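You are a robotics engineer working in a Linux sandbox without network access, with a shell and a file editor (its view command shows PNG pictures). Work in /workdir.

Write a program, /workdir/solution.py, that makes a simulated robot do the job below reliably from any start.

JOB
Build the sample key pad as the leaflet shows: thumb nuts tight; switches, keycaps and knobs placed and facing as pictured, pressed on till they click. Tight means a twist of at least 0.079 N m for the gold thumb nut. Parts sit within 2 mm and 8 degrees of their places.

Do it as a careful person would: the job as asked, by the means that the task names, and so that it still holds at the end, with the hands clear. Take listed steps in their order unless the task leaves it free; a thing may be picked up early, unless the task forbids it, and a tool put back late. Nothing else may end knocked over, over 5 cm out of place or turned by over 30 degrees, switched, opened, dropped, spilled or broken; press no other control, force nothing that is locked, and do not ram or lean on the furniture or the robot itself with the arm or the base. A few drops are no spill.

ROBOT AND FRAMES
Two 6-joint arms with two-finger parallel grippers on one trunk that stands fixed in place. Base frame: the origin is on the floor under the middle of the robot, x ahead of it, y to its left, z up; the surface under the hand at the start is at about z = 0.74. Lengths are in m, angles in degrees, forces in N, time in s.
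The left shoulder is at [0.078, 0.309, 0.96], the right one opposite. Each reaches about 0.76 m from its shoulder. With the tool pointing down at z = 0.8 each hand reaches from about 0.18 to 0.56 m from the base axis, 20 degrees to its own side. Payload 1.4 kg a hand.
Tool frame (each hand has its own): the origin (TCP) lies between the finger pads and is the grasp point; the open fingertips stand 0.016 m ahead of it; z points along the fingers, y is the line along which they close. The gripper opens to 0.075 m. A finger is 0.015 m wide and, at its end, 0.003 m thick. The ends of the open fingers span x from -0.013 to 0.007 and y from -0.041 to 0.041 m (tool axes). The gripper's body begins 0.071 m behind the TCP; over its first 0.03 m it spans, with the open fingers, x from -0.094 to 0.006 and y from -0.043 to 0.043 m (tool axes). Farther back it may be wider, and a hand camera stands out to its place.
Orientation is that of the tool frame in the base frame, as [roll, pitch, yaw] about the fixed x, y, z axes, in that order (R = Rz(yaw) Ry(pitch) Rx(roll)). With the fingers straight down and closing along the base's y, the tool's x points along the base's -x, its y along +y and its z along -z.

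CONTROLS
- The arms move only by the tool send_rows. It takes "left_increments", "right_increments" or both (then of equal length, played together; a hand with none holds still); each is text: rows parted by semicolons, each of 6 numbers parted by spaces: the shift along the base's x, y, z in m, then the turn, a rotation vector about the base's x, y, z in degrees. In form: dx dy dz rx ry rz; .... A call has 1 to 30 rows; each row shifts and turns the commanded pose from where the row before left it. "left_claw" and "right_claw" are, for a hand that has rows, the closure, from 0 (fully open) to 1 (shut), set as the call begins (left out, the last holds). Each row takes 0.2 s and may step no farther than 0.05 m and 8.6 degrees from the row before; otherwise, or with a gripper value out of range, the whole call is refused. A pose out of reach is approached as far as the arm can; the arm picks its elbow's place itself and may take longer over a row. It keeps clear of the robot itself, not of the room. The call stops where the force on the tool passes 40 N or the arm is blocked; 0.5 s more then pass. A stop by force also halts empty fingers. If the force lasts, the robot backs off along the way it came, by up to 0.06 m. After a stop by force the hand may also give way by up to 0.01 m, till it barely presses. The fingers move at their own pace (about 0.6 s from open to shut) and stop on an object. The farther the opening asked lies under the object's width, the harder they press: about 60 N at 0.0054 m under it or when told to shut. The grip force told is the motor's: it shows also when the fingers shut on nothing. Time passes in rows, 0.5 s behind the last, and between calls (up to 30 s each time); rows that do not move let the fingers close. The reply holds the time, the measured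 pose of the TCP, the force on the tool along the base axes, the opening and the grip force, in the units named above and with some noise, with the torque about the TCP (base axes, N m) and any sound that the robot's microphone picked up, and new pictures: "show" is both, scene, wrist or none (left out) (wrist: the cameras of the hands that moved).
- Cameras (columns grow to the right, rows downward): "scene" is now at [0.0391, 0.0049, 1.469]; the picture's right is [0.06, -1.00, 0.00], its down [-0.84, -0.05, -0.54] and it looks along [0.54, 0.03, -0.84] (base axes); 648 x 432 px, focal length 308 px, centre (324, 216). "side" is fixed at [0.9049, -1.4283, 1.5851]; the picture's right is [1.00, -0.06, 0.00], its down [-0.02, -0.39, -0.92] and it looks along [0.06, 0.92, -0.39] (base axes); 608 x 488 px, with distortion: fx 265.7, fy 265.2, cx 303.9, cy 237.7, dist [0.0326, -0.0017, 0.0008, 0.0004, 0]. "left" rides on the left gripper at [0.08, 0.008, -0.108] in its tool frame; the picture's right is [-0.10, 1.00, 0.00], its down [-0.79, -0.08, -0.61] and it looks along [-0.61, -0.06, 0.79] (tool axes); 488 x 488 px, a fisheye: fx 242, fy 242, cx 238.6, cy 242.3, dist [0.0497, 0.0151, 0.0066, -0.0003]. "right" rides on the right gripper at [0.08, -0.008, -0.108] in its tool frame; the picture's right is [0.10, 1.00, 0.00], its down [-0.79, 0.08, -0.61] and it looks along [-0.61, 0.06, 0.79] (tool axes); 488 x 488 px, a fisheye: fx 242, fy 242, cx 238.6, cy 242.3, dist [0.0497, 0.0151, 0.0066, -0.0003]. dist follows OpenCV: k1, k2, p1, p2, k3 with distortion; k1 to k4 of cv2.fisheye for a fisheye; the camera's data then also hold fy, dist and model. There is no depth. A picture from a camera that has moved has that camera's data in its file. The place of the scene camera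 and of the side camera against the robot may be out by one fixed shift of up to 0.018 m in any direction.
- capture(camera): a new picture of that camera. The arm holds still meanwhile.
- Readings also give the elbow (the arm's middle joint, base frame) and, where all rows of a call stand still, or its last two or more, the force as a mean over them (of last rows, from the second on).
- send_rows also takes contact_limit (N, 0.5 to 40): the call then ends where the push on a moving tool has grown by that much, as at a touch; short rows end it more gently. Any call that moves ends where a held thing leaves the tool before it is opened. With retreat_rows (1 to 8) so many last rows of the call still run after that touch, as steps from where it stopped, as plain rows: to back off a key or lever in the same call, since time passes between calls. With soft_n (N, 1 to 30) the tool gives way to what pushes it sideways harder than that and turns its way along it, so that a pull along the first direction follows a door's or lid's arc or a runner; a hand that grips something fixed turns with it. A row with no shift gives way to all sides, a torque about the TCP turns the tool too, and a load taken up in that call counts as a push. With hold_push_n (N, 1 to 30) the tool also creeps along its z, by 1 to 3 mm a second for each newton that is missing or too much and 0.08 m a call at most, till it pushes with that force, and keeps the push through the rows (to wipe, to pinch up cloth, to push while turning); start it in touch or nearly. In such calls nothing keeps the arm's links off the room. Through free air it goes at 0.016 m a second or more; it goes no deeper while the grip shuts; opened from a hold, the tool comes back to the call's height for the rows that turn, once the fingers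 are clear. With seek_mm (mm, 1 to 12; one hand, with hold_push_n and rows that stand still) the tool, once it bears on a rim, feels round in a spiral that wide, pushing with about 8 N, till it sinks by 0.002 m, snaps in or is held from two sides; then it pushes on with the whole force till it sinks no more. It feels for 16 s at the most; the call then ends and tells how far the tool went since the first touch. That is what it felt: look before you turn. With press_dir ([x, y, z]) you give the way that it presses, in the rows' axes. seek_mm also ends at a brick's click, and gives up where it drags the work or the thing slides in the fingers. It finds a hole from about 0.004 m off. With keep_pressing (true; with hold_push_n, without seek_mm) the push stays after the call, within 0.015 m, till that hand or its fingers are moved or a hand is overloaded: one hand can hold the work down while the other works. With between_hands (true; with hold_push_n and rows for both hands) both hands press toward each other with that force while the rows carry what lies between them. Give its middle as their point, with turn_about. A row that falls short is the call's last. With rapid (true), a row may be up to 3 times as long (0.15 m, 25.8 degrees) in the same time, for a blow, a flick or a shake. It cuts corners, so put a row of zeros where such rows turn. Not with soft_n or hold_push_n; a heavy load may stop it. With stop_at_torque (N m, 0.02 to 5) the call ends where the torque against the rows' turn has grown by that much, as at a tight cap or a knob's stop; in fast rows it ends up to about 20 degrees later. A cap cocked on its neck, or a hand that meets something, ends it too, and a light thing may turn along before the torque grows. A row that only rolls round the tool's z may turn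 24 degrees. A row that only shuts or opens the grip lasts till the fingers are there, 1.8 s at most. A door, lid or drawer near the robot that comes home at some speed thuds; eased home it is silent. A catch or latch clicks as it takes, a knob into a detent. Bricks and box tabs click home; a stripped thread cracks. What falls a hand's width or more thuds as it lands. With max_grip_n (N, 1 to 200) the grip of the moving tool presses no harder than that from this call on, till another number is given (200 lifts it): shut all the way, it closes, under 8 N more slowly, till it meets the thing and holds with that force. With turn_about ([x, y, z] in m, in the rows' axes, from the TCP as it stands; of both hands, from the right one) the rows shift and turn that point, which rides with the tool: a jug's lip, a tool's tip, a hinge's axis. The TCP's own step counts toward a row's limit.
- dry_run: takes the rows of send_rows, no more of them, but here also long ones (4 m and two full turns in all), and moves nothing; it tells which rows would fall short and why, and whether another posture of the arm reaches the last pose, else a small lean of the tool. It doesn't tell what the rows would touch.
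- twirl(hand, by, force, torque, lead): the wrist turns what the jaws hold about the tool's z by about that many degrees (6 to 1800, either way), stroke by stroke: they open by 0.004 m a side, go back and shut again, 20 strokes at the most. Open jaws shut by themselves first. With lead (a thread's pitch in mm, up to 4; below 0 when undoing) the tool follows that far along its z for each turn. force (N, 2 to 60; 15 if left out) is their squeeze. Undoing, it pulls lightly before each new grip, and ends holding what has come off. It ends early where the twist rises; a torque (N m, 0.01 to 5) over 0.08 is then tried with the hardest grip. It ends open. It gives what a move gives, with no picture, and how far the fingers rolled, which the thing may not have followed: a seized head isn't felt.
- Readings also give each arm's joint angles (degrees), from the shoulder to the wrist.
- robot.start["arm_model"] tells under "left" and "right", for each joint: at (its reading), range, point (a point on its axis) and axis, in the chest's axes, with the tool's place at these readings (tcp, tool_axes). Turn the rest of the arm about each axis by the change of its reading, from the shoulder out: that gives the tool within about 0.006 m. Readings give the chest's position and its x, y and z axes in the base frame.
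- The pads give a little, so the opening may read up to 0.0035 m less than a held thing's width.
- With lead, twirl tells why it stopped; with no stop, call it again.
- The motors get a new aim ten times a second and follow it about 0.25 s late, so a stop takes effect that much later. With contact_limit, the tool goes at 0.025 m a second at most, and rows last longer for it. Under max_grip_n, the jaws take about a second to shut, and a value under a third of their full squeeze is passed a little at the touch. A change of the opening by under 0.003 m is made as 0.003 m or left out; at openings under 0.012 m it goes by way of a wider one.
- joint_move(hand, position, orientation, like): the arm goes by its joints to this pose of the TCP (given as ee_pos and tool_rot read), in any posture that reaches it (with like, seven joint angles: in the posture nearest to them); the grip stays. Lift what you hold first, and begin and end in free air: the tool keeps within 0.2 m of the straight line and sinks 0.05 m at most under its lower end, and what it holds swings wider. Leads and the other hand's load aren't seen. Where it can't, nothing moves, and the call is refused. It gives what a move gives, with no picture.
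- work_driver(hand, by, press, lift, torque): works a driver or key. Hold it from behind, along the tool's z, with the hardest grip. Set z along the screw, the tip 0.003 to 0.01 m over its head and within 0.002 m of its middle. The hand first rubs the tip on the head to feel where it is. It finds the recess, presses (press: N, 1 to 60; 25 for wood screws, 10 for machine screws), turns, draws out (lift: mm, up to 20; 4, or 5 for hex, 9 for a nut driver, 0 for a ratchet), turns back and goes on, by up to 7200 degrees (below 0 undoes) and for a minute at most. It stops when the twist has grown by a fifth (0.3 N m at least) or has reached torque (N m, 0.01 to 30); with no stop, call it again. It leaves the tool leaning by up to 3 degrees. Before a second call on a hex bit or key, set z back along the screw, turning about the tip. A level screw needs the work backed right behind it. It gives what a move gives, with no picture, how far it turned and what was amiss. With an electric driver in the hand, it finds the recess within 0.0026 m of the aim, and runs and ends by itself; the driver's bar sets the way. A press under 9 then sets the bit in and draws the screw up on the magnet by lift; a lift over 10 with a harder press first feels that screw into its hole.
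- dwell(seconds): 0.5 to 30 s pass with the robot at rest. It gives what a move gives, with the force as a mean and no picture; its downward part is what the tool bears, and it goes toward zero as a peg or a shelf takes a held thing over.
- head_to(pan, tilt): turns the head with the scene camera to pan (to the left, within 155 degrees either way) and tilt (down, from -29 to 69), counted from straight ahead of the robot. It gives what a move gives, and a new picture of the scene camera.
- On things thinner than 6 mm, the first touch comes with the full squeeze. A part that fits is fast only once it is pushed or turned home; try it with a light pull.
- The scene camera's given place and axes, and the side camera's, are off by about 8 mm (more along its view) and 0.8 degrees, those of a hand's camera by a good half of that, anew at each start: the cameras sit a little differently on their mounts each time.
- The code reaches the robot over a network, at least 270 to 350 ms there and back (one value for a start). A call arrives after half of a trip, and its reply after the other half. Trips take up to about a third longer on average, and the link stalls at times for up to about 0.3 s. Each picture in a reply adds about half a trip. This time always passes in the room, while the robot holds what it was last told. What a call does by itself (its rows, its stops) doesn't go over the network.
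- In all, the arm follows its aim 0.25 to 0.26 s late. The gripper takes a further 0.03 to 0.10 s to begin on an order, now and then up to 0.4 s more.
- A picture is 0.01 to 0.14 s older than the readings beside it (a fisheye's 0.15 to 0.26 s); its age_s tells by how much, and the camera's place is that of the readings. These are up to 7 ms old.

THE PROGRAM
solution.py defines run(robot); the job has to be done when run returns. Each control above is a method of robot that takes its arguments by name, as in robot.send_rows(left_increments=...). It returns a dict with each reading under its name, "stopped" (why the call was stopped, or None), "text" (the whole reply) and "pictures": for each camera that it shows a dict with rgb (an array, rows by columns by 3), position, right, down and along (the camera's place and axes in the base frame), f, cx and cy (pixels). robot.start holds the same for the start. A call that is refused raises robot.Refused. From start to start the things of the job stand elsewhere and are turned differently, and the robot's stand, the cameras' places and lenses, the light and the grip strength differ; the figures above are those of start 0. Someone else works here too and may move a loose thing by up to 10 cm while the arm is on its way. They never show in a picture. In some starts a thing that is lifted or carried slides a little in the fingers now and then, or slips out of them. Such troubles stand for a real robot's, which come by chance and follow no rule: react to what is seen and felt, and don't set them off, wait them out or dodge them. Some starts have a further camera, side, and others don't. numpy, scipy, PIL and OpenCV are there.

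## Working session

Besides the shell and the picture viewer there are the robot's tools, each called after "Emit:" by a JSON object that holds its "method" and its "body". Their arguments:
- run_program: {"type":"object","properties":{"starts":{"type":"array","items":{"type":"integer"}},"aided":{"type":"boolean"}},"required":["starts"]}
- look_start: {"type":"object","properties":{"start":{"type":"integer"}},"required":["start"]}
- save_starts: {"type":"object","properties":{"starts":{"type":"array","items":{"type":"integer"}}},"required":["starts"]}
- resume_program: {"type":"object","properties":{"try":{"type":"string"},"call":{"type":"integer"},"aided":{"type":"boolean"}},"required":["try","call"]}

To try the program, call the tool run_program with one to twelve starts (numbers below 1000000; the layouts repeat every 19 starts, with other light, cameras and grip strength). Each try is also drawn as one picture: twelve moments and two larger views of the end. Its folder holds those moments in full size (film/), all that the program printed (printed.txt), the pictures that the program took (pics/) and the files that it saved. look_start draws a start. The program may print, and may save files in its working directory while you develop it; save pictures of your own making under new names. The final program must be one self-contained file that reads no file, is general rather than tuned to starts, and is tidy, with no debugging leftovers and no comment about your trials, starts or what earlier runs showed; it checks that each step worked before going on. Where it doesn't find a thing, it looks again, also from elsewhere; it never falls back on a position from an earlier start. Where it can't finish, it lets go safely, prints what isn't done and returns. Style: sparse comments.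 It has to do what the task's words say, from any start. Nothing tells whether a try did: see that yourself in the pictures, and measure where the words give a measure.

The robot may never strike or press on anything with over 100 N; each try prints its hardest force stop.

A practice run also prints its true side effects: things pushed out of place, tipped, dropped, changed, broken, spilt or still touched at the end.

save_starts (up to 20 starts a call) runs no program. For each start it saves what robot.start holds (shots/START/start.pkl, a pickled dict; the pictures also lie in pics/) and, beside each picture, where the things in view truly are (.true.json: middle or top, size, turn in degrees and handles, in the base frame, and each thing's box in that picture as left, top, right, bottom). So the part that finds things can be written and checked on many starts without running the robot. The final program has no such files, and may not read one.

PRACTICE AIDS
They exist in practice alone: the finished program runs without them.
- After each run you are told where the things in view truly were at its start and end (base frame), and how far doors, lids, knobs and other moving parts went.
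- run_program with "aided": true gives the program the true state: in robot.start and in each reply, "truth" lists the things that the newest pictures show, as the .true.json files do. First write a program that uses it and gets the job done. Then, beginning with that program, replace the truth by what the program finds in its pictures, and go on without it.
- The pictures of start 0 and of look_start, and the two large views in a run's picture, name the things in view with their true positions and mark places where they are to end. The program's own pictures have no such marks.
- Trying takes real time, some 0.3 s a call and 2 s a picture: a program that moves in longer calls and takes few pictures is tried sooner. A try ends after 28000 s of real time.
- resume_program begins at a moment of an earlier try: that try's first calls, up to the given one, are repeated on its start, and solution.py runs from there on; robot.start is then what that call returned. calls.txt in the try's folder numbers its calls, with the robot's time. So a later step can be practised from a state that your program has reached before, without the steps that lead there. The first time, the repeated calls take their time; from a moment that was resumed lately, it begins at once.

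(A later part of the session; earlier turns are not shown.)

```bash
cd /workdir && cat src/d_arm.py src/e_world.py src/f_plan.py
```

```text
# ---------------------------------------------------------------- arms

JOINTS = [0, 1, 3, 4, 5, 6]
DOWN = np.diag([-1., 1., -1.])
TIP = np.array([2, 0, 16]) * MM
OPEN = 0.075
BODY = np.array([[-44, 0, -165], [76, 0, -117], [-94, 45, -70], [-94, -45, -70], [0, 70, -70], [0, -70, -70]]) * MM
CAL_SIGMA = np.r_[np.radians([1.5, 1.5, 2, 4, 2, 2.5]), np.radians([3, 3, 5]), [3 * MM] * 3, np.radians([.5] * 3)]
LAG = np.radians([.2, .6, .33, .15, .37, .33])
STIFFNESS = np.array([80., 80, 80, 10, 10, 10])


def facing(heading, pitch=0, roll=0):
    """Fingers down, the camera behind them as seen along the heading; pitch swings them forward."""
    return rz(heading) @ ry(-pitch) @ rx(roll) @ DOWN


class Stuck(Exception):
    """A step did not work out."""


class Arm:
    """Joint angles are as read; tool and camera poses are the true ones, by the calibration."""

    def __init__(self, robot, side):
        self.robot, self.side, self.sign = robot, side, 1 if side == 'left' else -1
        start = robot.start
        model, chest = start['arm_model'][side], np.array(start['chest position'])
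        self.home, self.limits = np.radians(model['at'])[JOINTS], np.radians(model['range'])[JOINTS]
        self.pivots, self.axes = np.array(model['point'])[JOINTS] + chest, unit(np.array(model['axis'])[JOINTS])
        self.flange = pose(model['tcp'] + chest, Rotation.from_matrix(np.transpose(model['tool_axes'])).as_matrix())
        self.stopped, self.clicks = False, 0
        self.read(start)
        self.mount = inv(self.chain(self.q)[0]) @ View(start['pictures'][side]).told
        self.grip = inv(self.mount)
        self.cal = np.zeros(15)
        self.held = self.hold = self.taken = None
        self.believe(self.q)

    def chain(self, q):
        R, t, pivots, axes = np.eye(3), np.zeros(3), np.zeros((6, 3)), np.zeros((6, 3))
        for j in range(6):
            pivots[j], axes[j] = R @ self.pivots[j] + t, R @ self.axes[j]
            R = R @ turn(self.axes[j] * (q[j] - self.home[j]))
            t = pivots[j] - R @ self.pivots[j]
        return pose(t, R) @ self.flange, pivots, axes

    def levers(self, q):
        """How gravity loads the shoulder, the elbow and the wrist."""
        T, pivots, axes = self.chain(q)
        return np.cross(axes[1:4], carry(T, [-.03, 0, -.1]) - pivots[1:4])[:, 2] + [.3, .2, 0]

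    def bent(self, q, levers=None):
        return q + self.cal[:6] + np.r_[0, self.cal[6:9] * (self.levers(q) if levers is None else levers), 0, 0]

    def camera(self, q):
        return nudge(self.chain(self.bent(q))[0] @ self.mount, self.cal[9:])

    def tool(self, q=None):
        return self.camera(self.q if q is None else q) @ self.grip

    def nominal(self, T, q):
        """Joint angles near q that put the uncalibrated tool at T, or None."""
        q = q.copy()
        for _ in range(25):
            now, pivots, axes = self.chain(q)
            error = np.r_[T[:3, 3] - now[:3, 3], rotvec(T[:3, :3] @ now[:3, :3].T)]
            if np.abs(error).max() < 1e-6:
                return q
            J = np.vstack([np.cross(axes, now[:3, 3] - pivots).T, axes.T])
            step = np.linalg.solve(J.T @ J + 1e-7 * np.eye(6), J.T @ error)
            q += step * min(1, .5 / np.abs(step).max())
            q[2] = max(q[2], np.radians(16))
        return None

    def solve(self, T, seed=None):
        """Joint angles that put the true tool at T, or None."""
        goal = T @ inv(nudge(self.mount, self.cal[9:]) @ self.grip)
        if seed is None:
            wrist = carry(goal, BODY[0]) - self.pivots[0]
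            heading = np.arctan2(wrist[1], wrist[0])
            local = turn(-heading * UP) @ goal[:3, :3]
            roll = np.arctan2(local[1, 0], local[1, 1])
            seed = np.r_[-self.sign * heading, np.radians([40, 70, 55, 90]), self.sign * -roll]
        bent = self.nominal(goal, seed)
        if bent is None:
            return None
        q = bent - self.cal[:6]
        for _ in range(2):
            q = q + bent - self.bent(q)
        return q

    def slack(self, q):
        """Degrees to the nearest joint limit or to the stretched elbow."""
        return np.degrees(min((q - self.limits[:, 0]).min(), (self.limits[:, 1] - q).min(), q[2] - np.radians(18)))

    def may_reach(self, T):
        """Whether the hand at T is clear of the bench and the stand, and not plainly too far off or turned too far."""
        body = carry(T, BODY)
        wrist = body[0] - self.pivots[0]
        at_stand = (body[:, 0] < np.where(BODY[:, 0] > 0, .219, .195)) & (body[:, 2] < .9)
        return body[:, 2].min() > TABLE + .021 and not at_stand.any() and \
            np.hypot(*wrist[:2]) < .615 and unit(wrist[:2]) @ unit(T[1::-1, 1] * [1, -1]) > -.8

    def reaches(self, T, margin=5):
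        """The joint angles for T if it is safely within reach."""
        q = self.solve(T) if self.may_reach(T) else None
        return q if q is not None and self.slack(q) > margin else None

    def read(self, reply):
        self.reply, name = reply, self.side + '_'
        q = np.radians(reply[name + 'joint angles'])[JOINTS]
        T, pivots, axes = self.chain(q)
        R = Rotation.from_euler('xyz', reply[name + 'tool_rot'], degrees=True).as_matrix()
        J = np.vstack([np.cross(axes, T[:3, 3] - pivots).T * 15, axes.T, np.eye(6)])
        error = np.r_[(reply[name + 'ee_pos'] - T[:3, 3]) * 15, rotvec(R @ T[:3, :3].T), np.zeros(6)]
        self.q = q + np.linalg.lstsq(J, error, rcond=None)[0]
        self.width, self.force = reply[name + 'width'], np.array(reply[name + 'ft_force'])
        self.listen(reply)

    def listen(self, reply):
        """A push fit snaps as it goes home and pops as it comes off."""
        heard = ' '.join(line for line in reply.get('text', '').splitlines() if 'heard' in line)
        self.clicks += heard.count('snap') - heard.count('pop')

    def send(self, commands, claw=None, **options):
        """Play joint-space commands as rows."""
        rows, pace = [], 3 if options.get('rapid') else 1
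        for q in commands:
            T = self.chain(q)[0]
            while True:
                step = np.r_[(T - self.aim)[:3, 3], np.degrees(rotvec(T[:3, :3] @ self.aim[:3, :3].T))]
                n = int(max(np.linalg.norm(step[:3]) / .048, np.linalg.norm(step[3:]) / 8.4) / pace) + 1
                step = np.r_[(step[:3] / n).round(4), (step[3:] / n).round(2)]  # the robot keeps no more digits
                self.aim = pose(self.aim[:3, 3] + step[:3], turn(np.radians(step[3:])) @ self.aim[:3, :3])
                rows.append(' '.join('%.4f' % v for v in step))
                if n == 1:
                    break
        self.command = commands[-1].copy()
        if claw is not None:
            options[self.side + '_claw'] = float(np.clip(1 - claw / OPEN, 0, 1))
        for k in range(0, len(rows), 30):
            options[self.side + '_increments'] = ';'.join(rows[k:k + 30])
            self.read(self.robot.send_rows(**options))
            self.stopped = bool(self.reply['stopped']) or 'out of reach' in self.reply['text']
            if self.stopped:
                return self.resync()

    def believe(self, command):
        self.command, self.aim = command.copy(), self.chain(command)[0]

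    def resync(self):
        """A stop leaves the commanded pose unknown: command the present one outright."""
        q, T = self.q, self.chain(self.q)[0]
        angles = Rotation.from_matrix(T[:3, :3]).as_euler('xyz', degrees=True)
        try:
            self.read(self.robot.joint_move(hand=self.side, position=T[:3, 3].round(4).tolist(),
                                            orientation=angles.round(2).tolist(),
                                            like=np.degrees(np.insert(q, 2, 0)).round(1).tolist()))
        except self.robot.Refused:
            pass
        self.believe(q)

    def path(self, q, T, step):
        """Joint angles on a way from q to T that does not dip under the straight line; fast ones ease in and out."""
        goal = self.solve(T)
        if goal is None or self.slack(goal) < 0:
            raise Stuck('the %s arm cannot reach there' % self.side)
        now, far = self.tool(q), np.degrees(np.abs(goal - q).max())
        d = offset(now, T)
        fast = step > .01
        n = int((1 + .3 * fast) * max(np.linalg.norm(d[:3]) / step, far / 7)) + 1 + fast
        shares, way = np.arange(1, n) / n, []
        for s in (1 - np.cos(np.pi * shares)) / 2 if fast else shares:
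            between = q + s * (goal - q)
            S = nudge(now, s * d) if far < 25 else self.tool(between)
            S[2, 3] = max(S[2, 3], now[2, 3] + s * (T[2, 3] - now[2, 3]))
            better = self.solve(S, between)
            way.append(between if better is None or self.slack(better) < 0 else better)
        return way + [goal]

    def lead(self, way):
        """Commands that run ahead of the way by what friction holds each joint back."""
        commands, last, play = [], self.q, np.zeros(6)
        for q in way:
            play = np.clip(play + (q - last) / np.radians(.25), -1, 1)
            commands.append(q + play * LAG)
            if self.held and self.held.spec.weight:
                commands[-1] -= self.load(q, carry(self.tool(q), self.hold[:3, 3]), self.held.spec.weight)
            last = q
        return commands

    def go(self, *poses, step=.04, **options):
        way = [self.q]
        for T in poses:
            way += self.path(way[-1], T, step)
        commands = self.lead(way[1:])
        self.send(commands + commands[-1:], **options)
        if self.stopped:
            raise Stuck('the %s arm was stopped on its way' % self.side)
        if step > .01 and np.abs(self.q - way[-1]).max() > np.radians(1.5):
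            self.read(self.robot.dwell(seconds=.5))

    def load(self, q, point, force):
        """What to add to the command q for the soft joints to push down at the point with this force."""
        _, pivots, axes = self.chain(self.bent(q))
        return np.cross(axes, point - pivots)[:, 2] * -force / STIFFNESS

    def press(self, point, force):
        """Bear down from where the hand stands."""
        dq = self.load(self.q, point, force)
        goal = self.q + dq + LAG * [0, 1, 1, 0, 0, 0] * np.sign(dq)
        self.send([self.command + s * (goal - self.command) for s in (.25, .5, .75, 1, 1, 1)])

    def relax(self):
        """Take the push off gently, so that the hand does not spring back."""
        steps = 2 + int(np.abs(self.command - self.q)[:3].max() > np.radians(2)) * 4
        self.send([self.q + (1 - s) ** 2 * (self.command - self.q) for s in np.linspace(0, 1, steps + 1)[1:]])

    def spin(self, start, axis, first, last, push, step, wait=0, **options):
        """Turn the tool, which stood at start, about the upright through axis, pushing down."""
        way = [self.q]
        for angle in np.linspace(first, last, int(abs(last - first) / step) + 2)[1:]:
            q = self.solve(pose(axis, rz(angle)) @ pose(-axis) @ start, way[-1])
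            if q is None or self.slack(q) < 0:
                raise Stuck('the %s wrist cannot turn there' % self.side)
            way.append(q)
        commands = [c + self.load(c, axis, push) for c in self.lead(way[1:])]
        self.send([self.q] * wait + commands, **options)

    def bearing(self, point):
        return np.degrees(np.arctan2(*(point[:2] - self.pivots[0, :2])[::-1]))

    def viewpoint(self, point, swing, lean=0, height=.23):
        """A pose within reach that has the point in the clear part of the picture, or None."""
        bearing = self.bearing(point)
        for more in range(0, 50, 5):
            R = rz(bearing) @ ry(-lean - more) @ facing(swing * self.sign)
            sight = R @ unit([-.17, 0, 1])
            T = pose(point + sight * height / sight[2] - R @ self.mount[:3, 3], R)
            if self.reaches(T) is not None:
                return T
        return None

    def above(self, T, height):
        """T raised to the height, and drawn in toward the shoulder as far as need be."""
        S = lifted(T, max(0, height - T[2, 3]))
        inward = unit((self.pivots[0] - T[:3, 3]) * [1, 1, 0])
        for k in range(12):
            if self.reaches(pose(k * .01 * inward) @ S, 2) is not None:
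                return pose(k * .01 * inward) @ S
        return S

    def jaws(self, width, force=200):
        self.send([self.q] * 2, claw=width, max_grip_n=force)

    def dropped(self):
        return self.held is not None and self.width < (self.held.spec.width - 4.5) * MM

    def snap(self):
        reply = self.robot.capture(camera=self.side)
        self.listen(reply)
        view = View(reply['pictures'][self.side])
        view.arm, view.q = self, self.q
        view.hand = moved(hand_shape(self.width).solids, self.grip)
        return view

    def steady_snap(self):
        """A picture taken once the hand has stopped swaying and nothing in sight moves."""
        view = self.snap()
        for _ in range(5):
            last, view = view, self.snap()
            a, b = (cv2.GaussianBlur(v.rgb.mean(2, np.float32), (0, 0), 1.2) for v in (last, view))
            if np.percentile(np.abs(a / a.mean() - b / b.mean()), 99.8) < .3:
                break
        return view

    def find_fingers(self, views):
        """Where the open fingers are in the camera's frame."""
        shape, sigma = hand_shape(self.width, edges=True), spread(4, .05)
        tips = Shape().add(shape)
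        keep = shape.points[:, 2] > 13 * MM
        for name in ('points', 'along', 'face1', 'face2', 'smooth'):
            setattr(tips, name, np.repeat(getattr(shape, name)[keep], 2, 0))
        tips.solids = []
        shape.add(tips)
        fits = sorted((v.locate(shape, inv(self.mount), sigma, [], 6) for v in views), key=lambda f: -f.quality)
        good = [offset(inv(self.mount), f.T) for f in fits if f.quality > fits[0].quality - .1]
        self.grip = nudge(inv(self.mount), np.median(good, 0))
        for view in views:
            view.hand = moved(hand_shape(self.width).solids, self.grip)


# ---------------------------------------------------------------- calibration

FLAT = spread(1000, .1, 1000, height=.1)
STANDING = spread(1000, .2, 1000, height=.7)
LOOSE = spread(1000, 1000)
PICTURE_SLOP = spread(.5, .1)


class Landmark:
    """A thing at rest: its pose, and what is known of that without looking."""

    def __init__(self, T, sigma):
        self.T, self.prior, self.sigma = T, T.copy(), sigma


def lever_arms(T, pivots, axes):
    """How a thing at T seems to move, in its own axes, when the camera turns about each axis."""
    return -np.vstack([(np.cross(axes, T[:3, 3] - pivots) @ T[:3, :3]).T, (axes @ T[:3, :3]).T])


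class Calibration:
    """Fits both arms' joint errors and camera mounts, and the landmarks, to all sightings."""

    def __init__(self, arms):
        self.arms, self.sightings = arms, []

    def add(self, view, mark, fit):
        eye = inv(fit.T)
        J = np.c_[np.eye(6)[:, :3], lever_arms(np.eye(4), np.tile(eye[:3, 3], (3, 1)), np.eye(3))]
        slop = (J * PICTURE_SLOP ** 2) @ J.T + np.diag(spread(.2, .3, .1) ** 2)
        weight = fit.info @ np.linalg.inv(np.eye(6) + slop @ fit.info)
        self.sightings.append((view.arm, view.q, view.arm.levers(view.q), mark, fit.T, weight))

    def solve(self, rounds=2, scale=12):
        marks = list({id(s[3]): s[3] for s in self.sightings}.values())
        slot = {id(m): 30 + 6 * k + np.arange(6) for k, m in enumerate(marks)}
        slot.update({id(a): 15 * k + np.arange(15) for k, a in enumerate(self.arms)})
        for _ in range(rounds):
            sigma = np.concatenate([CAL_SIGMA] * 2 + [m.sigma for m in marks])
            H = np.diag(1 / sigma ** 2)
            g = -np.concatenate([a.cal for a in self.arms] + [offset(m.prior, m.T) for m in marks]) / sigma ** 2
            self.misfit = []
            for arm, q, levers, mark, seen, weight in self.sightings:
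                flange, pivots, axes = arm.chain(arm.bent(q, levers))
                eye = nudge(flange @ arm.mount, arm.cal[9:])
                by_joint = lever_arms(mark.T, pivots, axes)
                J = np.c_[by_joint, by_joint[:, 1:4] * levers,
                          np.vstack([-mark.T[:3, :3].T @ eye[:3, :3], np.zeros((3, 3))]),
                          lever_arms(mark.T, np.tile(eye[:3, 3], (3, 1)), eye[:3, :3].T), np.eye(6)]
                error = offset(mark.T, eye @ seen)
                self.misfit.append(error @ weight @ error)
                W = weight / (1 + self.misfit[-1] / scale)
                i = np.r_[slot[id(arm)], slot[id(mark)]]
                H[np.ix_(i, i)] += J.T @ W @ J
                g[i] += J.T @ W @ error
            step = np.linalg.solve(H, g)
            for arm in self.arms:
                arm.cal += step[slot[id(arm)]]
            for mark in marks:
                mark.T = nudge(mark.T, step[slot[id(mark)]])


# ---------------------------------------------------------------- the bench from above

CELL = 2 * MM
BENCH = np.array([[.16, -.56], [.78, .58]])
GRID = np.stack(np.meshgrid(*(np.arange(a, b, CELL) for a, b in BENCH.T), indexing='ij'), -1)
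LEAFLET = .65  # beyond this, what is white may be the upright leaflet
LENGTHS = dict(base=(190, 50, 9), board=(186, 44, 2), plate=(188, 46, 4))
# Against the bench: log brightness, log red over green, log blue over green.
TINTS = dict(red=(-1., .97, -.01), brown=(-.8, .44, -.19), blue=(-.6, -.27, .51), yellow=(-.16, .3, -.87),
             white=(0, .12, .04), green=(-.28, -.57, -.36), orange=(-.5, .63, -.5), grey=(-.26, .08, .1),
             gold=(-.3, .25, -.48), silver=(-.05, .08, .09))
NEUTRAL = np.float32([.12, .06])


def disc(radius):
    n = 2 * int(round(radius / CELL)) + 1
    return cv2.getStructuringElement(cv2.MORPH_ELLIPSE, (n, n))


def cells(points):
    """The grid indices under points."""
    i = ((points[..., :2] - BENCH[0]) / CELL).round().astype(int).clip(0, np.array(GRID.shape[:2]) - 1)
    return i[..., 0], i[..., 1]


def grid_hull(points):
    return cv2.convexHull(np.c_[cells(points)[::-1]].astype(np.int32))


def footprint(points, margin):
    mask = cv2.fillConvexPoly(np.zeros(GRID.shape[:2], np.uint8), grid_hull(points), 1)
    return cv2.dilate(mask, disc(margin)) > 0


def tint(colour):
    r, g, b = np.moveaxis(np.log(np.maximum(colour, 1e-3)), -1, 0)
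    return np.stack([g, r - g, b - g], -1)


def unlike(tints, colour):
    """The squared distance from a colour, in spreads. Glare pales a colour but keeps its hue."""
    mean = np.float32(TINTS[colour])
    d, strength = tints - mean, np.linalg.norm(mean[1:] - NEUTRAL)
    a, b = (mean[1:] - NEUTRAL) / strength
    return (d[..., 0] / .35) ** 2 + ((a * d[..., 1] + b * d[..., 2]) / (.2 * strength + .03)) ** 2 + \
        ((b * d[..., 1] - a * d[..., 2]) / (.09 * strength + .03)) ** 2


def is_bare(tints):
    return (np.abs(tints[..., 0]) < .6) & (np.hypot(tints[..., 1], tints[..., 2]) < .06)


def covered(view, solids, margin=4):
    """The pixels that these solids cover."""
    mask = np.zeros(view.rgb.shape[:2], np.uint8)
    for _, _, V in solids:
        V = V[::1 + len(V) // 20]
        a, b = np.triu_indices(len(V), 1)
        P = (V[a] + np.linspace(0, 1, 9)[:, None, None] * (V[b] - V[a])).reshape(-1, 3)
        P = P[unit(P)[:, 2] > .3]
        if len(P):
            cv2.fillConvexPoly(mask, cv2.convexHull(view.project(P).round().astype(np.int32)), 1)
    return cv2.dilate(mask, np.ones((2 * margin + 1,) * 2, np.uint8))


class Plan:
    """A picture laid flat on the bench, its colours counted in units of the bench's own."""

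    def __init__(self, view, height=5 * MM, masked=()):
        self.view, self.eye, self.level = view, view.eye, TABLE + height
        self.mask = covered(view, view.hand) | covered(view, masked, 2)
        uv, self.seen = self.pixels(self.level)
        rgb = view.sample(smoothed(view), uv)
        self.bench = np.median(rgb[self.seen], 0) if self.seen.any() else np.float32([130] * 3)
        self.colour = rgb / self.bench
        self.tints = tint(self.colour)

    def pixels(self, level):
        X = carry(inv(self.eye), np.dstack([GRID, np.full(GRID.shape[:2], level)])).astype(np.float32)
        uv = self.view.project(X)
        steep = np.linalg.norm(X, axis=2) < 2.1 * (self.eye[2, 3] - level)
        return uv, steep & self.view.inside(uv) & (self.view.sample(self.mask, uv, cv2.INTER_NEAREST) == 0)

    def patches(self, *kinds):
        """The cells of each patch that has the colours of these long parts."""
        r, g, b = self.colour.transpose(2, 0, 1)
        masks = dict(base=(r > 1.6 * g) & (r > 2.2 * b) & (r > .6), board=(b > 1.2 * g) & (b > 1.22 * r),
                     plate=(g < .62) & (r < 1.5 * b) & (b < 1.5 * r) & (b > .9 * g))
        mask = np.any([masks[kind] for kind in kinds], 0) & self.seen
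        mask = cv2.morphologyEx(mask.astype(np.uint8), cv2.MORPH_CLOSE, disc(8 * MM))
        mask = cv2.morphologyEx(mask, cv2.MORPH_OPEN, disc(12 * MM))
        count, labels = cv2.connectedComponents(mask | cv2.dilate(mask, disc(16 * MM)) & ~self.seen)
        return [GRID[(labels == k) & (mask > 0)].astype(np.float32) for k in range(1, count)]

    def long_parts(self, *kinds):
        """Rough poses in the camera's frame of the patches that also have the size of the first."""
        length, width, top = np.array(LENGTHS[kinds[0]]) * MM
        for patch in self.patches(*kinds):
            centre, size, angle = cv2.minAreaRect(patch)
            scale = length / (max(size) + CELL)
            if .8 < scale < 1.2 and .7 < min(size) * scale / width < 1.4:
                middle = self.eye[:3, 3] + scale * (np.r_[centre, self.level] - self.eye[:3, 3])
                for half in (0, 180):
                    yield inv(self.eye) @ pose(middle - top * UP, rz(angle + half + 90 * (size[1] > size[0])))

    def blobs(self, colour, anywhere):
        """The strength and the place of each small spot of this colour; unless anywhere, only near bare bench."""
        mask = ((unlike(self.tints, colour) < 8) & self.seen).astype(np.float32)
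        score = cv2.GaussianBlur(mask, (0, 0), 2.5) - cv2.GaussianBlur(mask, (0, 0), 8)
        peaks = (score > .3) & (score == cv2.dilate(score, np.ones((13, 13), np.uint8))) & (GRID[..., 0] < LEAFLET + .06)
        if not anywhere:
            peaks &= cv2.blur((is_bare(self.tints) & self.seen).astype(np.float32), (35, 35)) > .1
        return [(s, np.r_[p, TABLE]) for s, p in zip(score[peaks], GRID[peaks])]

    def carve(self, tops, parts):
        """Lower the map of heights wherever the picture shows, through the air, the bench or what is low on it."""
        t = tint(smoothed(self.view) / self.bench)
        bare, low = (cv2.erode(cv2.medianBlur(mask.astype(np.uint8), 5), np.ones((3, 3), np.uint8)) for mask in (
            is_bare(t), is_bare(t) | (unlike(t, 'white') < 16) | covered(self.view, parts, 2)))
        for height in (0, .006, .012, .018, .032, .055):
            uv, seen = self.pixels(TABLE + height)
            free = self.view.sample(bare, uv, cv2.INTER_NEAREST) > 0
            if height > .015:
                ahead = (GRID[..., 0] - self.eye[0, 3]) * height / (self.eye[2, 3] - TABLE - height)
                free |= (self.view.sample(low, uv, cv2.INTER_NEAREST) > 0) & (GRID[..., 0] + ahead < LEAFLET)
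            tops[free & seen] = np.minimum(tops[free & seen], height)


@lru_cache(4)
def bench_colour(view):
    return Plan(view).bench
```

```bash
cd /workdir && cat src/f_things.py src/g_bench.py
```

```text
# ---------------------------------------------------------------- the parts

ARROW = np.array([[0, -3.4], [1, 0], [0, 3.4]])
SYMBOLS = dict(white=[ARROW * [-4.5, 1] + [x, 0] for x in (0, 4.3)], green=[ARROW * [6.8, 1] - [2.9, 0]],
               orange=[square(2.5, 6.8, x) for x in (-1.95, 1.95)],
               grey=[ARROW * [5.9, 1] - [3.6, 0], square(2, 6.8, 2.7)])
SWITCHES, CAPS = ('red', 'brown', 'blue', 'yellow'), ('white', 'green', 'orange', 'grey')
FACE = np.stack(np.meshgrid(*[np.linspace(-5.5, 5.5, 23)] * 2), -1)
PATCH = np.array(list(product(np.arange(-17, 17.1, 1.1), repeat=2))) * MM
# In mm: the heights of its middle, of the fingertips on it and of its top, and its width where it is gripped.
# In degrees: the turn between grips, and the tilts at which it can lie. In N: its weight.
Kind = namedtuple('Kind', 'middle tips top width period rests weight')
KINDS = dict(base=Kind(7, 2.5, DECK, 50, 180, [0], 5.7), board=Kind(5, 2.2, BOARD_THICK, 12, 90, [0], .3),
             plate=Kind(3, .5, PLATE_THICK, 46, 180, [0], .6), nut=Kind(7.5, .8, 13.8, 13.5, 15, [0, 90, 180], 0),
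             switch=Kind(7.5, 5.5, 10.8, 15.4, 90, [0, 76, 90, 145], 0),
             cap=Kind(5.5, .8, 10.5, 18, 90, [0, 90, 180], 0), knob=Kind(8, .8, 16, 18, 15, [0, 90, 180], 0))
GRIP_SPOTS = dict(base=(0, -20, 20), board=SHAFTS, plate=(0, -20, 20))


def upright(T, z=TABLE):
    return pose([T[0, 3], T[1, 3], z], rz(yaw_of(T)))


def colours(view, T, points):
    """The picture's colours at points of a thing (mm), and whether the hand leaves each in sight."""
    X = carry(T, np.asarray(points, float) * MM)
    uv = view.project(X)
    shown = view.inside(uv) & ~hidden(view.hand, X, MM)
    return view.sample(smoothed(view), uv[:, None])[:, 0], shown


def patch(view, middle):
    """A grid of points across the line of sight about this one, their tints, and whether each is in sight."""
    across = unit(np.cross(middle, [0, 1, 0]))
    X = middle + PATCH @ [across, np.cross(unit(middle), across)]
    c, shown = colours(view, np.eye(4), X / MM)
    return X, tint(c / bench_colour(view)), shown


def label_side(view, T):
    """Above zero if the base's white label shows where this pose has it, below if it shows opposite."""
    spots = np.array([[x, -22, DECK] for x in range(-72, -25, 4)])
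    (a, seen_a), (b, seen_b) = (colours(view, T, spots * [s, s, 1]) for s in (1, -1))
    white = [np.median(c[s, 2] / c[s, 0]) > .6 if s.sum() > 2 else None for c, s in ((a, seen_a), (b, seen_b))]
    return sum(sign * (2 * w - 1) for sign, w in zip((1, -1), white) if w is not None)


def symbol(colour):
    image = np.zeros((89, 89), np.float32)
    for outline in SYMBOLS[colour]:
        cv2.fillConvexPoly(image, (outline * 8 + 44).round().astype(np.int32), -1 if colour == 'white' else 1)
    return cv2.GaussianBlur(image, (0, 0), 5)[::4, ::4].ravel()


class Thing:
    """A part. T is where it lies (None if unknown or in a hand); seat is its place on the base, once fitted."""

    def __init__(self, kind, colour=None):
        self.kind, self.colour, self.name = kind, colour, (colour + ' ' if colour else '') + kind
        self.shape, self.spec, self.long = SHAPES[kind], KINDS[kind], kind in LENGTHS
        self.corners, self.middle = self.shape.corners(), self.spec.middle * MM * UP
        self.outline = self.shape.points[::7 if self.long else 12]
        self.opening = (self.spec.width + (16 if self.spec.width > 20 else 12)) * MM
        self.symmetry = 180 if colour == 'orange' else dict(switch=90, nut=1, knob=1).get(kind, 360)
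        self.T = self.mark = self.seat = None
        self.missed, self.decoys = [], []

    @property
    def place(self):
        return carry(self.T, self.middle)

    @property
    def tipped(self):
        return not self.long and tilt_of(self.T) > 30

    def rests(self, T):
        self.T = T
        if self.kind in ('board', 'plate') or self.tipped:
            self.mark = Landmark(T, LOOSE)
        else:
            self.mark = Landmark(upright(T), FLAT if self.long else STANDING)

    def rest(self, tilt):
        """The tilt at which it comes to lie if let go at this one."""
        return min(self.spec.rests, key=lambda rest: abs(rest - tilt))

    def lying(self, point, R):
        """The pose with this turn in which it lies at the point."""
        return pose(point - [*(R @ self.middle)[:2], (self.corners @ R[2]).min()], R)

    def aligned(self, T, like):
        """Of the poses in which it looks the same as at T, the one nearest to like."""
        return T @ pose(R=rz(-round(yaw_of(inv(like) @ T) / self.symmetry) * self.symmetry))

    def seen(self, view, fit, floor=TABLE):
        """Its pose by a fit. A picture hardly tells how far off a small part is, but that lies on the floor given."""
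        if self.T is not None and self.T[:3, 2] @ (view.eye @ fit.T)[:3, 2] > .9:
            fit.T = self.aligned(fit.T, inv(view.eye) @ self.T)
        T = view.eye @ fit.T
        ray = unit(carry(T, self.middle) - view.eye[:3, 3])
        low = floor - carry(T, self.corners)[:, 2].min()
        return T if self.long else pose(ray * low * ray[2] / (ray[2] ** 2 + .06)) @ T

    def regions(self, view, T):
        """The tints that show on its body, on a switch's foot and stem, and round about it."""
        X, tints, shown = patch(view, carry(T, self.middle))
        solids = moved(self.shape.solids, T)
        core, exact, grown, wide = (depths(solids, X, grow * MM) for grow in (-.7, 0, 1, 3.5))
        body = int(self.kind == 'switch')
        masks = [core[k] < np.delete(grown, k, 0).min(0, initial=9) for k in (body, 0)]
        masks += [exact.argmin(0) > 1, (grown.min(0) > 9) & (wide.min(0) < 9)]
        return [tints[mask & shown] for mask in masks] if shown[masks[0]].sum() > .5 * masks[0].sum() else None

    def centred(self, view, point):
        """The place on the bench under the middle of what shows near the point in its colour, or black."""
        eye = view.eye
        for _ in range(2):
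            X, tints, shown = patch(view, carry(inv(eye), point + self.middle))
            own = (unlike(tints, self.colour) < 10) | (tints[:, 0] < -.7) & (self.kind == 'switch')
            own &= shown & (np.hypot(*PATCH.T) < .014)
            if own.any():
                ray = eye[:3, :3] @ X[own].mean(0)
                point = eye[:3, 3] + ray * (TABLE + self.middle[2] - eye[2, 3]) / ray[2] - self.middle
        return point

    def judge(self, view, fit):
        """How well a fit bears out this small part. Turns a keycap's fit the way its symbol points."""
        regions = self.regions(view, fit.T)
        if regions is None or fit.count < 20:
            return 0
        body, foot, stem, around = regions
        score = fit.quality + .05 - .5 * (unlike(body, self.colour) > 10).mean() - \
            .5 * (unlike(around, self.colour) < 9).sum() / (len(around) + 1)
        tilt = tilt_of(view.eye @ fit.T)
        score -= .04 * (tilt > 30) + .01 * max(0, abs(tilt - self.rest(tilt)) - 8)
        if self.kind == 'switch':
            not_black = (foot[:, 0] > -.6) | (unlike(foot, self.colour) < 10)
            pale = np.hypot(*(stem[:, 1:] - NEUTRAL).T) < .75 * np.median(np.hypot(*(body[:, 1:] - NEUTRAL).T))
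            return score - .4 * not_black.sum() / (len(foot) + 20) + .2 * (pale.sum() + 2) / (len(stem) + 4) - .1
        if tilt > 30 or unit(inv(fit.T)[:3, 3])[2] < .42:
            return score - .04 - .15 * (tilt > 150)
        face = np.dstack([FACE, np.full((23, 23), self.spec.top)]).reshape(-1, 3)
        c, shown = colours(view, fit.T, face * ([1, 1, 1] if self.kind == 'cap' else [.7, .7, 1]))
        if shown.mean() < .8:
            return 0
        light = np.log(c[:, 2] + 6)
        if self.kind != 'cap':
            return score + .1 - min(.5, 2.5 * light[shown].std())
        turns = [np.rot90(np.arange(23 * 23).reshape(23, 23), -k).ravel() for k in range(4)]
        match = [np.corrcoef(light[shown], symbol(self.colour)[i][shown])[0, 1]
                 for i in turns[:2 if self.colour == 'orange' else 4]]
        fit.T = fit.T @ pose(R=rz(90 * np.argmax(match)))
        return score + .8 * (np.nan_to_num(max(match)) - .8)

    def identify(self, view, point, tilts):
        """The score and the fit of this small part near the point, however it is turned."""
        fits, eye = [], inv(view.eye)
        point = self.centred(view, point) if any(tilts) else point
        for tilt in tilts:
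            sigma = spread(3, 7) if tilt else spread(3, .3, 8, 1.5)
            for yaw in range(0, 360, 20) if tilt % 180 else range(0, self.spec.period, 23):
                T = eye @ self.lying(point, rz(yaw) @ ry(tilt))
                fit = view.locate(self.shape, T, sigma, view.hand, 1 if tilt else 2)
                fits.append((self.judge(view, fit), fit))
        return max(fits, key=lambda f: f[0])

    def grips(self, T):
        """The tool poses, in its own frame, in which to grip it when it lies at T; each with a cost."""
        tipped = not self.long and tilt_of(T) > 30
        middle, level = self.middle if self.long else .0075 * UP, np.eye(4)
        if tipped:
            place = carry(T, self.middle)
            middle = (place[2] - TABLE) * UP
            level = inv(T) @ pose(place - middle, rz(yaw_of(T @ pose(R=rz(90))) - 90))
        spots, wide = GRIP_SPOTS.get(self.kind, [0]), self.spec.width > 20
        for x, heading, pitch, roll in product(spots, range(0, 360, 180 if tipped else self.spec.period),
                                               (0, 15, 30, 42, 49, 53, -15, -30), (0, -7, 7) if wide else [0]):
            for twist in (0, -15, 15, -30, 30) if self.kind in ('switch', 'cap') and pitch > 40 and not tipped else [0]:
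                R = facing(heading + twist, pitch, roll)
                low = (self.spec.tips if self.long or not (pitch or tipped) else .8) * MM
                low -= min(R[2, 0] * corner for corner in (4.5 * MM, -7.3 * MM))
                tip = middle + [x * MM, 0, 0] + R[:, 2] * (low - middle[2]) / R[2, 2]
                cost = .3 * abs(pitch) + 4 * max(0, pitch - 44) + .5 * abs(x - spots[0]) + 4 * abs(roll) + abs(twist)
                yield cost, level @ pose(tip - R @ TIP, R)

    def squared(self, G):
        """The grip G once the shutting fingers have turned the part square to them."""
        askew = np.degrees(np.arctan2(G[1, 1], G[0, 1]))
        return pose(R=rz(round(askew / self.spec.period) * self.spec.period - askew)) @ G if self.spec.period == 90 else G

    def raised(self, P, height):
        """The tool pose P, drawn back off it."""
        return pose(height * (self.T[:3, 2] if self.long else UP)) @ P


# ---------------------------------------------------------------- finding things

SURVEY = [(.40, .32, .91, 0, 0, 0), (.52, .38, .91, 0, 15, 0), (.56, .22, .91, -10, 25, 0),
          (.50, .04, .90, -80, 0, 20), (.36, -.02, .89, -80, 0, 0), (.38, .12, .89, -10, 0, -10)]
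GOOD = .62


def hand_points(width):
    """Points on the fingers, on the gripper's body and on its camera, in the tool frame."""
    rings = ((16, -5.3, 2.7), (8, -11.4, 4.2), (0, -17.4, 5.6), (-11, -25.6, 7.6), (-30, -32.7, 14.8), (-50, -58, 22))
    fingers = [(x, side * (width / MM / 2 + out), z) for z, far, thick in rings
               for x in np.linspace(far, 6.5, 5) for out in (0, thick) for side in (-1, 1)]
    body = list(product(range(-94, 10, 17), range(-45, 46, 15), [-71]))
    return np.array(fingers + body + list(product((45, 65, 85), (-25, 0, 25), (-95, -125)))) * MM


class Bench:
    """What is known of the bench, and the looking and moving about that tell it."""

    def __init__(self, robot):
        self.arms, self.ready = [Arm(robot, 'left'), Arm(robot, 'right')], []
        self.calibration = Calibration(self.arms)
        self.base, self.board, self.plate = self.long = [Thing(kind) for kind in LENGTHS]
        self.small = [Thing('cap', c) for c in CAPS] + [Thing('switch', c) for c in SWITCHES] + \
            [Thing(*kind) for kind in (('nut', 'gold'), ('knob', 'silver')) * 2]
        self.tops = np.where(GRID[..., 0] < .18, .13, .08).astype(np.float32)

    def lying_about(self, but=None):
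        return [t for t in self.long + self.small if t.T is not None and t is not but]

    def solids(self, view, things):
        return [s for t in things for s in moved(t.shape.solids, inv(view.eye) @ t.T)]

    def heights(self, but=None):
        """How high things stand over each cell: the parts as known, all else as carved out of the pictures."""
        for thing in self.lying_about():
            if not thing.long or abs(thing.T[2, 3] - TABLE) < .004 and tilt_of(thing.T) < 3:
                self.tops[footprint(carry(thing.T, thing.corners), .008 if thing.long else .011)] = 0
        parts = np.zeros_like(self.tops)
        bodies = [carry(t.T, s[2]) for t in self.lying_about(but) for s in t.shape.solids]
        for V in sorted(bodies, key=lambda V: V[:, 2].max()):
            cv2.fillConvexPoly(parts, grid_hull(V), max(V[:, 2].max() - TABLE, .002))
        own = but is not None and but.T is not None and footprint(carry(but.T, but.corners), .004)
        return np.maximum(parts, np.where(own, np.float32(0), self.tops))

    def travel(self, arm, T, claw=None):
        """Up, across and down to T, no higher than what is on the way calls for. The other arm makes room."""
        self.park(self.arms[arm is self.arms[0]])
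        self.cross(arm, T, claw)

    def cross(self, arm, T, claw=None):
        tops = TABLE + cv2.dilate(self.heights(), disc(.01))
        points = hand_points(max(arm.width, claw or 0))
        if arm.held:
            points = np.vstack([points, carry(arm.hold, arm.held.outline)])
        for attempt in range(3):
            now, way = arm.tool(), [T]
            if np.hypot(*(T - now)[:2, 3]) > .015 or np.linalg.norm(offset(now, T)[3:]) > .15:
                for level in TABLE + np.arange(.04, .2, .012):
                    a, b = arm.above(now, level), arm.above(T, level)
                    start = arm.solve(a, arm.q)
                    X = np.array([carry(arm.tool(q), points) for q in arm.path(arm.q if start is None else start, b, .03)])
                    if (X[..., 2] - tops[cells(X)]).min() > .012:
                        break
                way = [S for S, end in ((a, now), (b, T)) if not close(S, end, 2, 1)] + way
            try:
                return arm.go(*way, step=.04 / (1 + attempt), claw=claw)
            except Stuck:
                if attempt == 2 or not arm.stopped or arm.dropped():
                    raise

    def park(self, arm):
        T = pose([.26, arm.sign * .42, .97], facing(arm.sign * 20))
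        if np.linalg.norm((arm.tool() - T)[:3, 3]) > .04:
            self.cross(arm, T)

    def tour(self, arm):
        views = []
        for x, y, z, heading, pitch, roll in SURVEY:
            T = pose([x, y * arm.sign, z], facing(heading * arm.sign, pitch, roll * arm.sign))
            if arm.reaches(T) is not None:
                self.travel(arm, T, None if arm.held else OPEN)
                views.append(arm.steady_snap())
        return views

    def look(self, arm, point, swing=0, lean=0, height=.23):
        """A list with a picture of the point, or none if the arm has no such view of it."""
        T = arm.viewpoint(point, swing, lean, height)
        if T is None:
            return []
        self.travel(arm, T, None if arm.held else OPEN)
        return [arm.steady_snap()]

    def spot_long(self, view, thing):
        """The best fit of a long part anywhere in the picture, or None."""
        bare = thing is self.base and self.board.seat is None
        kinds = LENGTHS if thing is self.base and not bare else [thing.kind]
        poses = [T for T in Plan(view).long_parts(*kinds) if not bare or label_side(view, T) >= 0]
        for rolls in ([0], [-30, -15, 15, 30])[:2 - (thing is self.base)]:
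            fits = [view.locate(thing.shape, T @ pose(R=rx(roll)), spread(4, 5, 3, 4 if len(kinds) == 1 else 10), view.hand)
                    for T in poses for roll in rolls]
            fits = [f for f in fits if f.quality > (GOOD if len(kinds) == 1 else .5)
                    and (not bare or label_side(view, f.T) > 0)]
            if fits:
                return max(fits, key=lambda f: f.quality)
        return None

    def spot_small(self, views, things, least=GOOD, reach=.38, tipped=False, area=None):
        """Look for these small parts at the spots of their colours, nearest first."""
        spots, tried = [], []
        for view in views:
            plan = Plan(view, 7 * MM, self.solids(view, [t for t in self.long if t.T is not None]))
            spots += [(np.linalg.norm(point - plan.eye[:3, 3]), strength, view, colour, point)
                      for colour in {t.colour for t in things} for strength, point in plan.blobs(colour, least < GOOD)
                      if area is None or area[cells(point)]]
        for far, _, view, colour, point in sorted(spots, key=lambda s: s[0] - .3 * s[1]):
            thing = next((t for t in things if t.colour == colour and t.T is None), None)
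            if thing is None or far > reach or sum(c == colour and apart(p, point) < .012 for c, p in tried) > 1:
                continue
            others = [t.place for t in self.small if t.T is not None]
            if any(apart(p, point) < .01 for p in others + thing.decoys) or len(tried) > (12 if tipped else 150):
                continue
            tried.append((colour, point))
            score, fit = thing.identify(view, point, thing.spec.rests if tipped else [0])
            T = thing.seen(view, fit)
            if score > least and all(apart(p, T[:3, 3]) > .012 for p in others):
                thing.rests(T)

    def recalibrate(self, rounds=2, scale=12):
        self.calibration.solve(rounds, scale)
        for thing in self.lying_about():
            thing.T = thing.mark.T

    def calibrate(self, views, gate):
        """Find the long parts in the pictures and fit the arms' errors to them. One off by the gate has been moved."""
        things, seen = [t for t in self.long if t.seat is None], set()
        for view in views:
            for thing in things:
                fit = self.spot_long(view, thing)
                if fit:
                    if thing.T is None or not close(thing.T, view.eye @ fit.T, gate, 15):
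                        thing.rests(view.eye @ fit.T)
                    self.calibration.add(view, thing.mark, fit)
                    seen.add((view, thing))
        for scale in (1e4, 300):
            self.recalibrate(2, scale)
        for sigma in (spread(4, 1.5), spread(2, .7)):
            for view, thing in product(views, things):
                if thing.T is not None and (view, thing) not in seen:
                    fit = view.locate(thing.shape, inv(view.eye) @ thing.T, sigma, view.hand)
                    if fit.quality > GOOD and fit.count > 100:
                        self.calibration.add(view, thing.mark, fit)
                        seen.add((view, thing))
            self.recalibrate(3)

    def survey(self, views):
        """Find the small parts in the pictures, fit the arms' errors to them too, and map what else stands about."""
        seen = set()
        for sigma in (spread(4, .5, 5, 2), spread(2, .3, 4, 1)):
            self.spot_small(views, [t for t in self.small if t.T is None and t.seat is None])
            for view, thing in product(views, self.lying_about()):
                if not thing.long and (view, thing) not in seen and np.linalg.norm(thing.place - view.eye[:3, 3]) < .3:
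                    fit = view.locate(thing.shape, inv(view.eye) @ thing.T, sigma, view.hand, 2)
                    if fit.quality > .55 and fit.count > 60:
                        self.calibration.add(view, thing.mark, fit)
                        seen.add((view, thing))
            self.recalibrate(3)
        self.map(views)

    def map(self, views):
        for view in views:
            Plan(view).carve(self.tops, self.solids(view, self.lying_about()))

    def hunt(self, thing, views):
        """Look more closely at the patches of a long part's colour till it is found. Returns the new pictures."""
        extra, tried = [], []
        patches = [(c, v.arm) for v in views for c in Plan(v).patches(thing.kind) if 250 < len(c) < 3500]
        for patch, arm in sorted(patches, key=lambda p: abs(len(p[0]) - 2100)):
            point = np.r_[patch.mean(0), TABLE]
            if sum(apart(point, p) < .06 for p in tried) < 2 and len(tried) < 8:
                tried.append(point)
                extra += self.look(arm, point, (0, -60)[len(tried) % 2], height=.26)
                if extra and self.spot_long(extra[-1], thing):
                    break
        return extra

    def get_bearings(self, arm):
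        """Look over this arm's side of the bench and calibrate the arm on what lies there."""
        views = self.tour(arm)
        arm.find_fingers(views)
        for thing in self.long:
            if thing.T is None and thing.seat is None and not any(self.spot_long(v, thing) for v in views):
                views += self.hunt(thing, views)
        self.calibrate(views, 55)
        looks = [(self.plate, -80, 0), (self.plate, 30, 25), (self.board, 60, 0), (self.board, -50, 20),
                 (self.base, 70, 15), (self.base, 0, -10), (self.base, -70, 0), (self.base, -30, 25)]
        near = [v for thing, swing, lean in looks if thing.T is not None and apart(thing.place, arm.pivots[0]) < .66
                for v in self.look(arm, thing.place, swing, lean, .19)]
        self.calibrate(near, 30)
        arm.find_fingers(views + near)
        self.survey(views + near)
        self.ready.append(arm)

    def spot(self, views, thing, thorough):
        """Whether a thing that was lost shows in these pictures."""
        self.map(views)
        for view in views:
            fit = thing.long and self.spot_long(view, thing)
            if fit:
                thing.rests(view.eye @ fit.T)
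        for least, tipped in ((GOOD, False), (GOOD, True), (.5, False), (.5, True))[:4 if thorough else 2]:
            if thing.T is None and not thing.long:
                self.spot_small(views, [thing], least, .4, tipped)
                if thing.T is not None and not self.second_look(thing):
                    thing.decoys.append(thing.place)
                    thing.T = None
        return thing.T is not None

    def second_look(self, thing):
        """Whether the small part shows at the same place from other sides, as a picture of one would not."""
        arm, point = self.spotter(thing.place), thing.place * [1, 1, 0] + TABLE * UP
        for swing in (45, -45, 100, -100):
            for view in self.look(arm, point, swing, 0, .21):
                score, fit = thing.identify(view, point, thing.spec.rests[1:] if thing.tipped else [0])
                if score > .52 and apart(carry(thing.seen(view, fit), thing.middle), point) < .012:
                    return True
        return False

    def census(self, views, area):
        """Take note of the small parts that show in the area but were not known to lie there."""
        self.map(views)
        loose = [t for t in self.small if t.seat is None]
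        strangers = list({t.name: Thing(t.kind, t.colour) for t in loose}.values())
        for tipped in (False, True):
            self.spot_small(views, strangers, .55, tipped=tipped, area=area)
        for new in strangers:
            if new.T is not None:
                alike = [t for t in loose if t.name == new.name]
                min(alike, key=lambda t: 0 if t.T is None else apart(t.place, new.place)).rests(new.T)

    def spotter(self, point):
        return min(self.ready, key=lambda arm: apart(arm.pivots[0], point) - bool(arm.held))

    def search(self, thing, last=None):
        """Find a thing: near where it was last, else anywhere on the bench, and again from other sides."""
        thing.T, thing.decoys = None, thing.decoys[-3:]
        arms = [arm for arm in self.ready if arm.held] or self.ready
        if last is not None:
            arm = self.spotter(last)
            for swing, height in ((0, .22), (70, .26), (-70, .26)):
                if self.spot(self.look(arm, last, swing, 0, height), thing, False):
                    return
        for arm in arms:
            views = self.tour(arm)
            if self.spot(views + (self.hunt(thing, views) if thing.long else []), thing, False):
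                return
        for arm, x in product(arms, (.3, .47, .64)):
            views = [v for y in (.44, .26, .08) for v in self.look(arm, np.array([x, y * arm.sign, TABLE]), 60 - 200 * y)]
            if self.spot(views, thing, True):
                return
        thing.decoys = []
        raise Stuck('cannot find the ' + thing.name)

    def see(self, view, thing, sigma):
        """A fit of the thing near where it is believed to be."""
        near = [t for t in self.lying_about(thing) if t.long or apart(t.place, thing.place) < .12]
        if thing.tipped or thing in (self.board, self.plate):
            sigma = np.r_[[sigma[0]] * 3, [sigma[5]] * 3]
        return view.locate(thing.shape, inv(view.eye) @ thing.T, sigma, view.hand + self.solids(view, near))

    def confirm(self, arm, thing):
        """Look at the thing under the hand till a picture bears out the one before. Returns whether it is there."""
        for misses in range(4):
            view = arm.snap()
            fit = self.see(view, thing, spread(4, .4, 3 if thing.long else 6, 1.5))
            score = fit.quality
            if not thing.long:
                score = thing.judge(view, fit)
                for tilts in ([0], thing.spec.rests[1:])[:misses]:
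                    if score < .55:
                        score, fit = max((score, fit), thing.identify(view, thing.place * [1, 1, 0] + TABLE * UP, tilts),
                                         key=lambda f: f[0])
            if score > .5 - .04 * misses:
                T = thing.seen(view, fit)
                if close(thing.T, T, 4, 6):
                    if not close(thing.mark.T, T, 7, 8):
                        thing.rests(T)
                    self.calibration.add(view, thing.mark, fit)
                    self.recalibrate(1)
                    thing.T = thing.seen(view, fit)
                    return True
                thing.T = T
        return False
```

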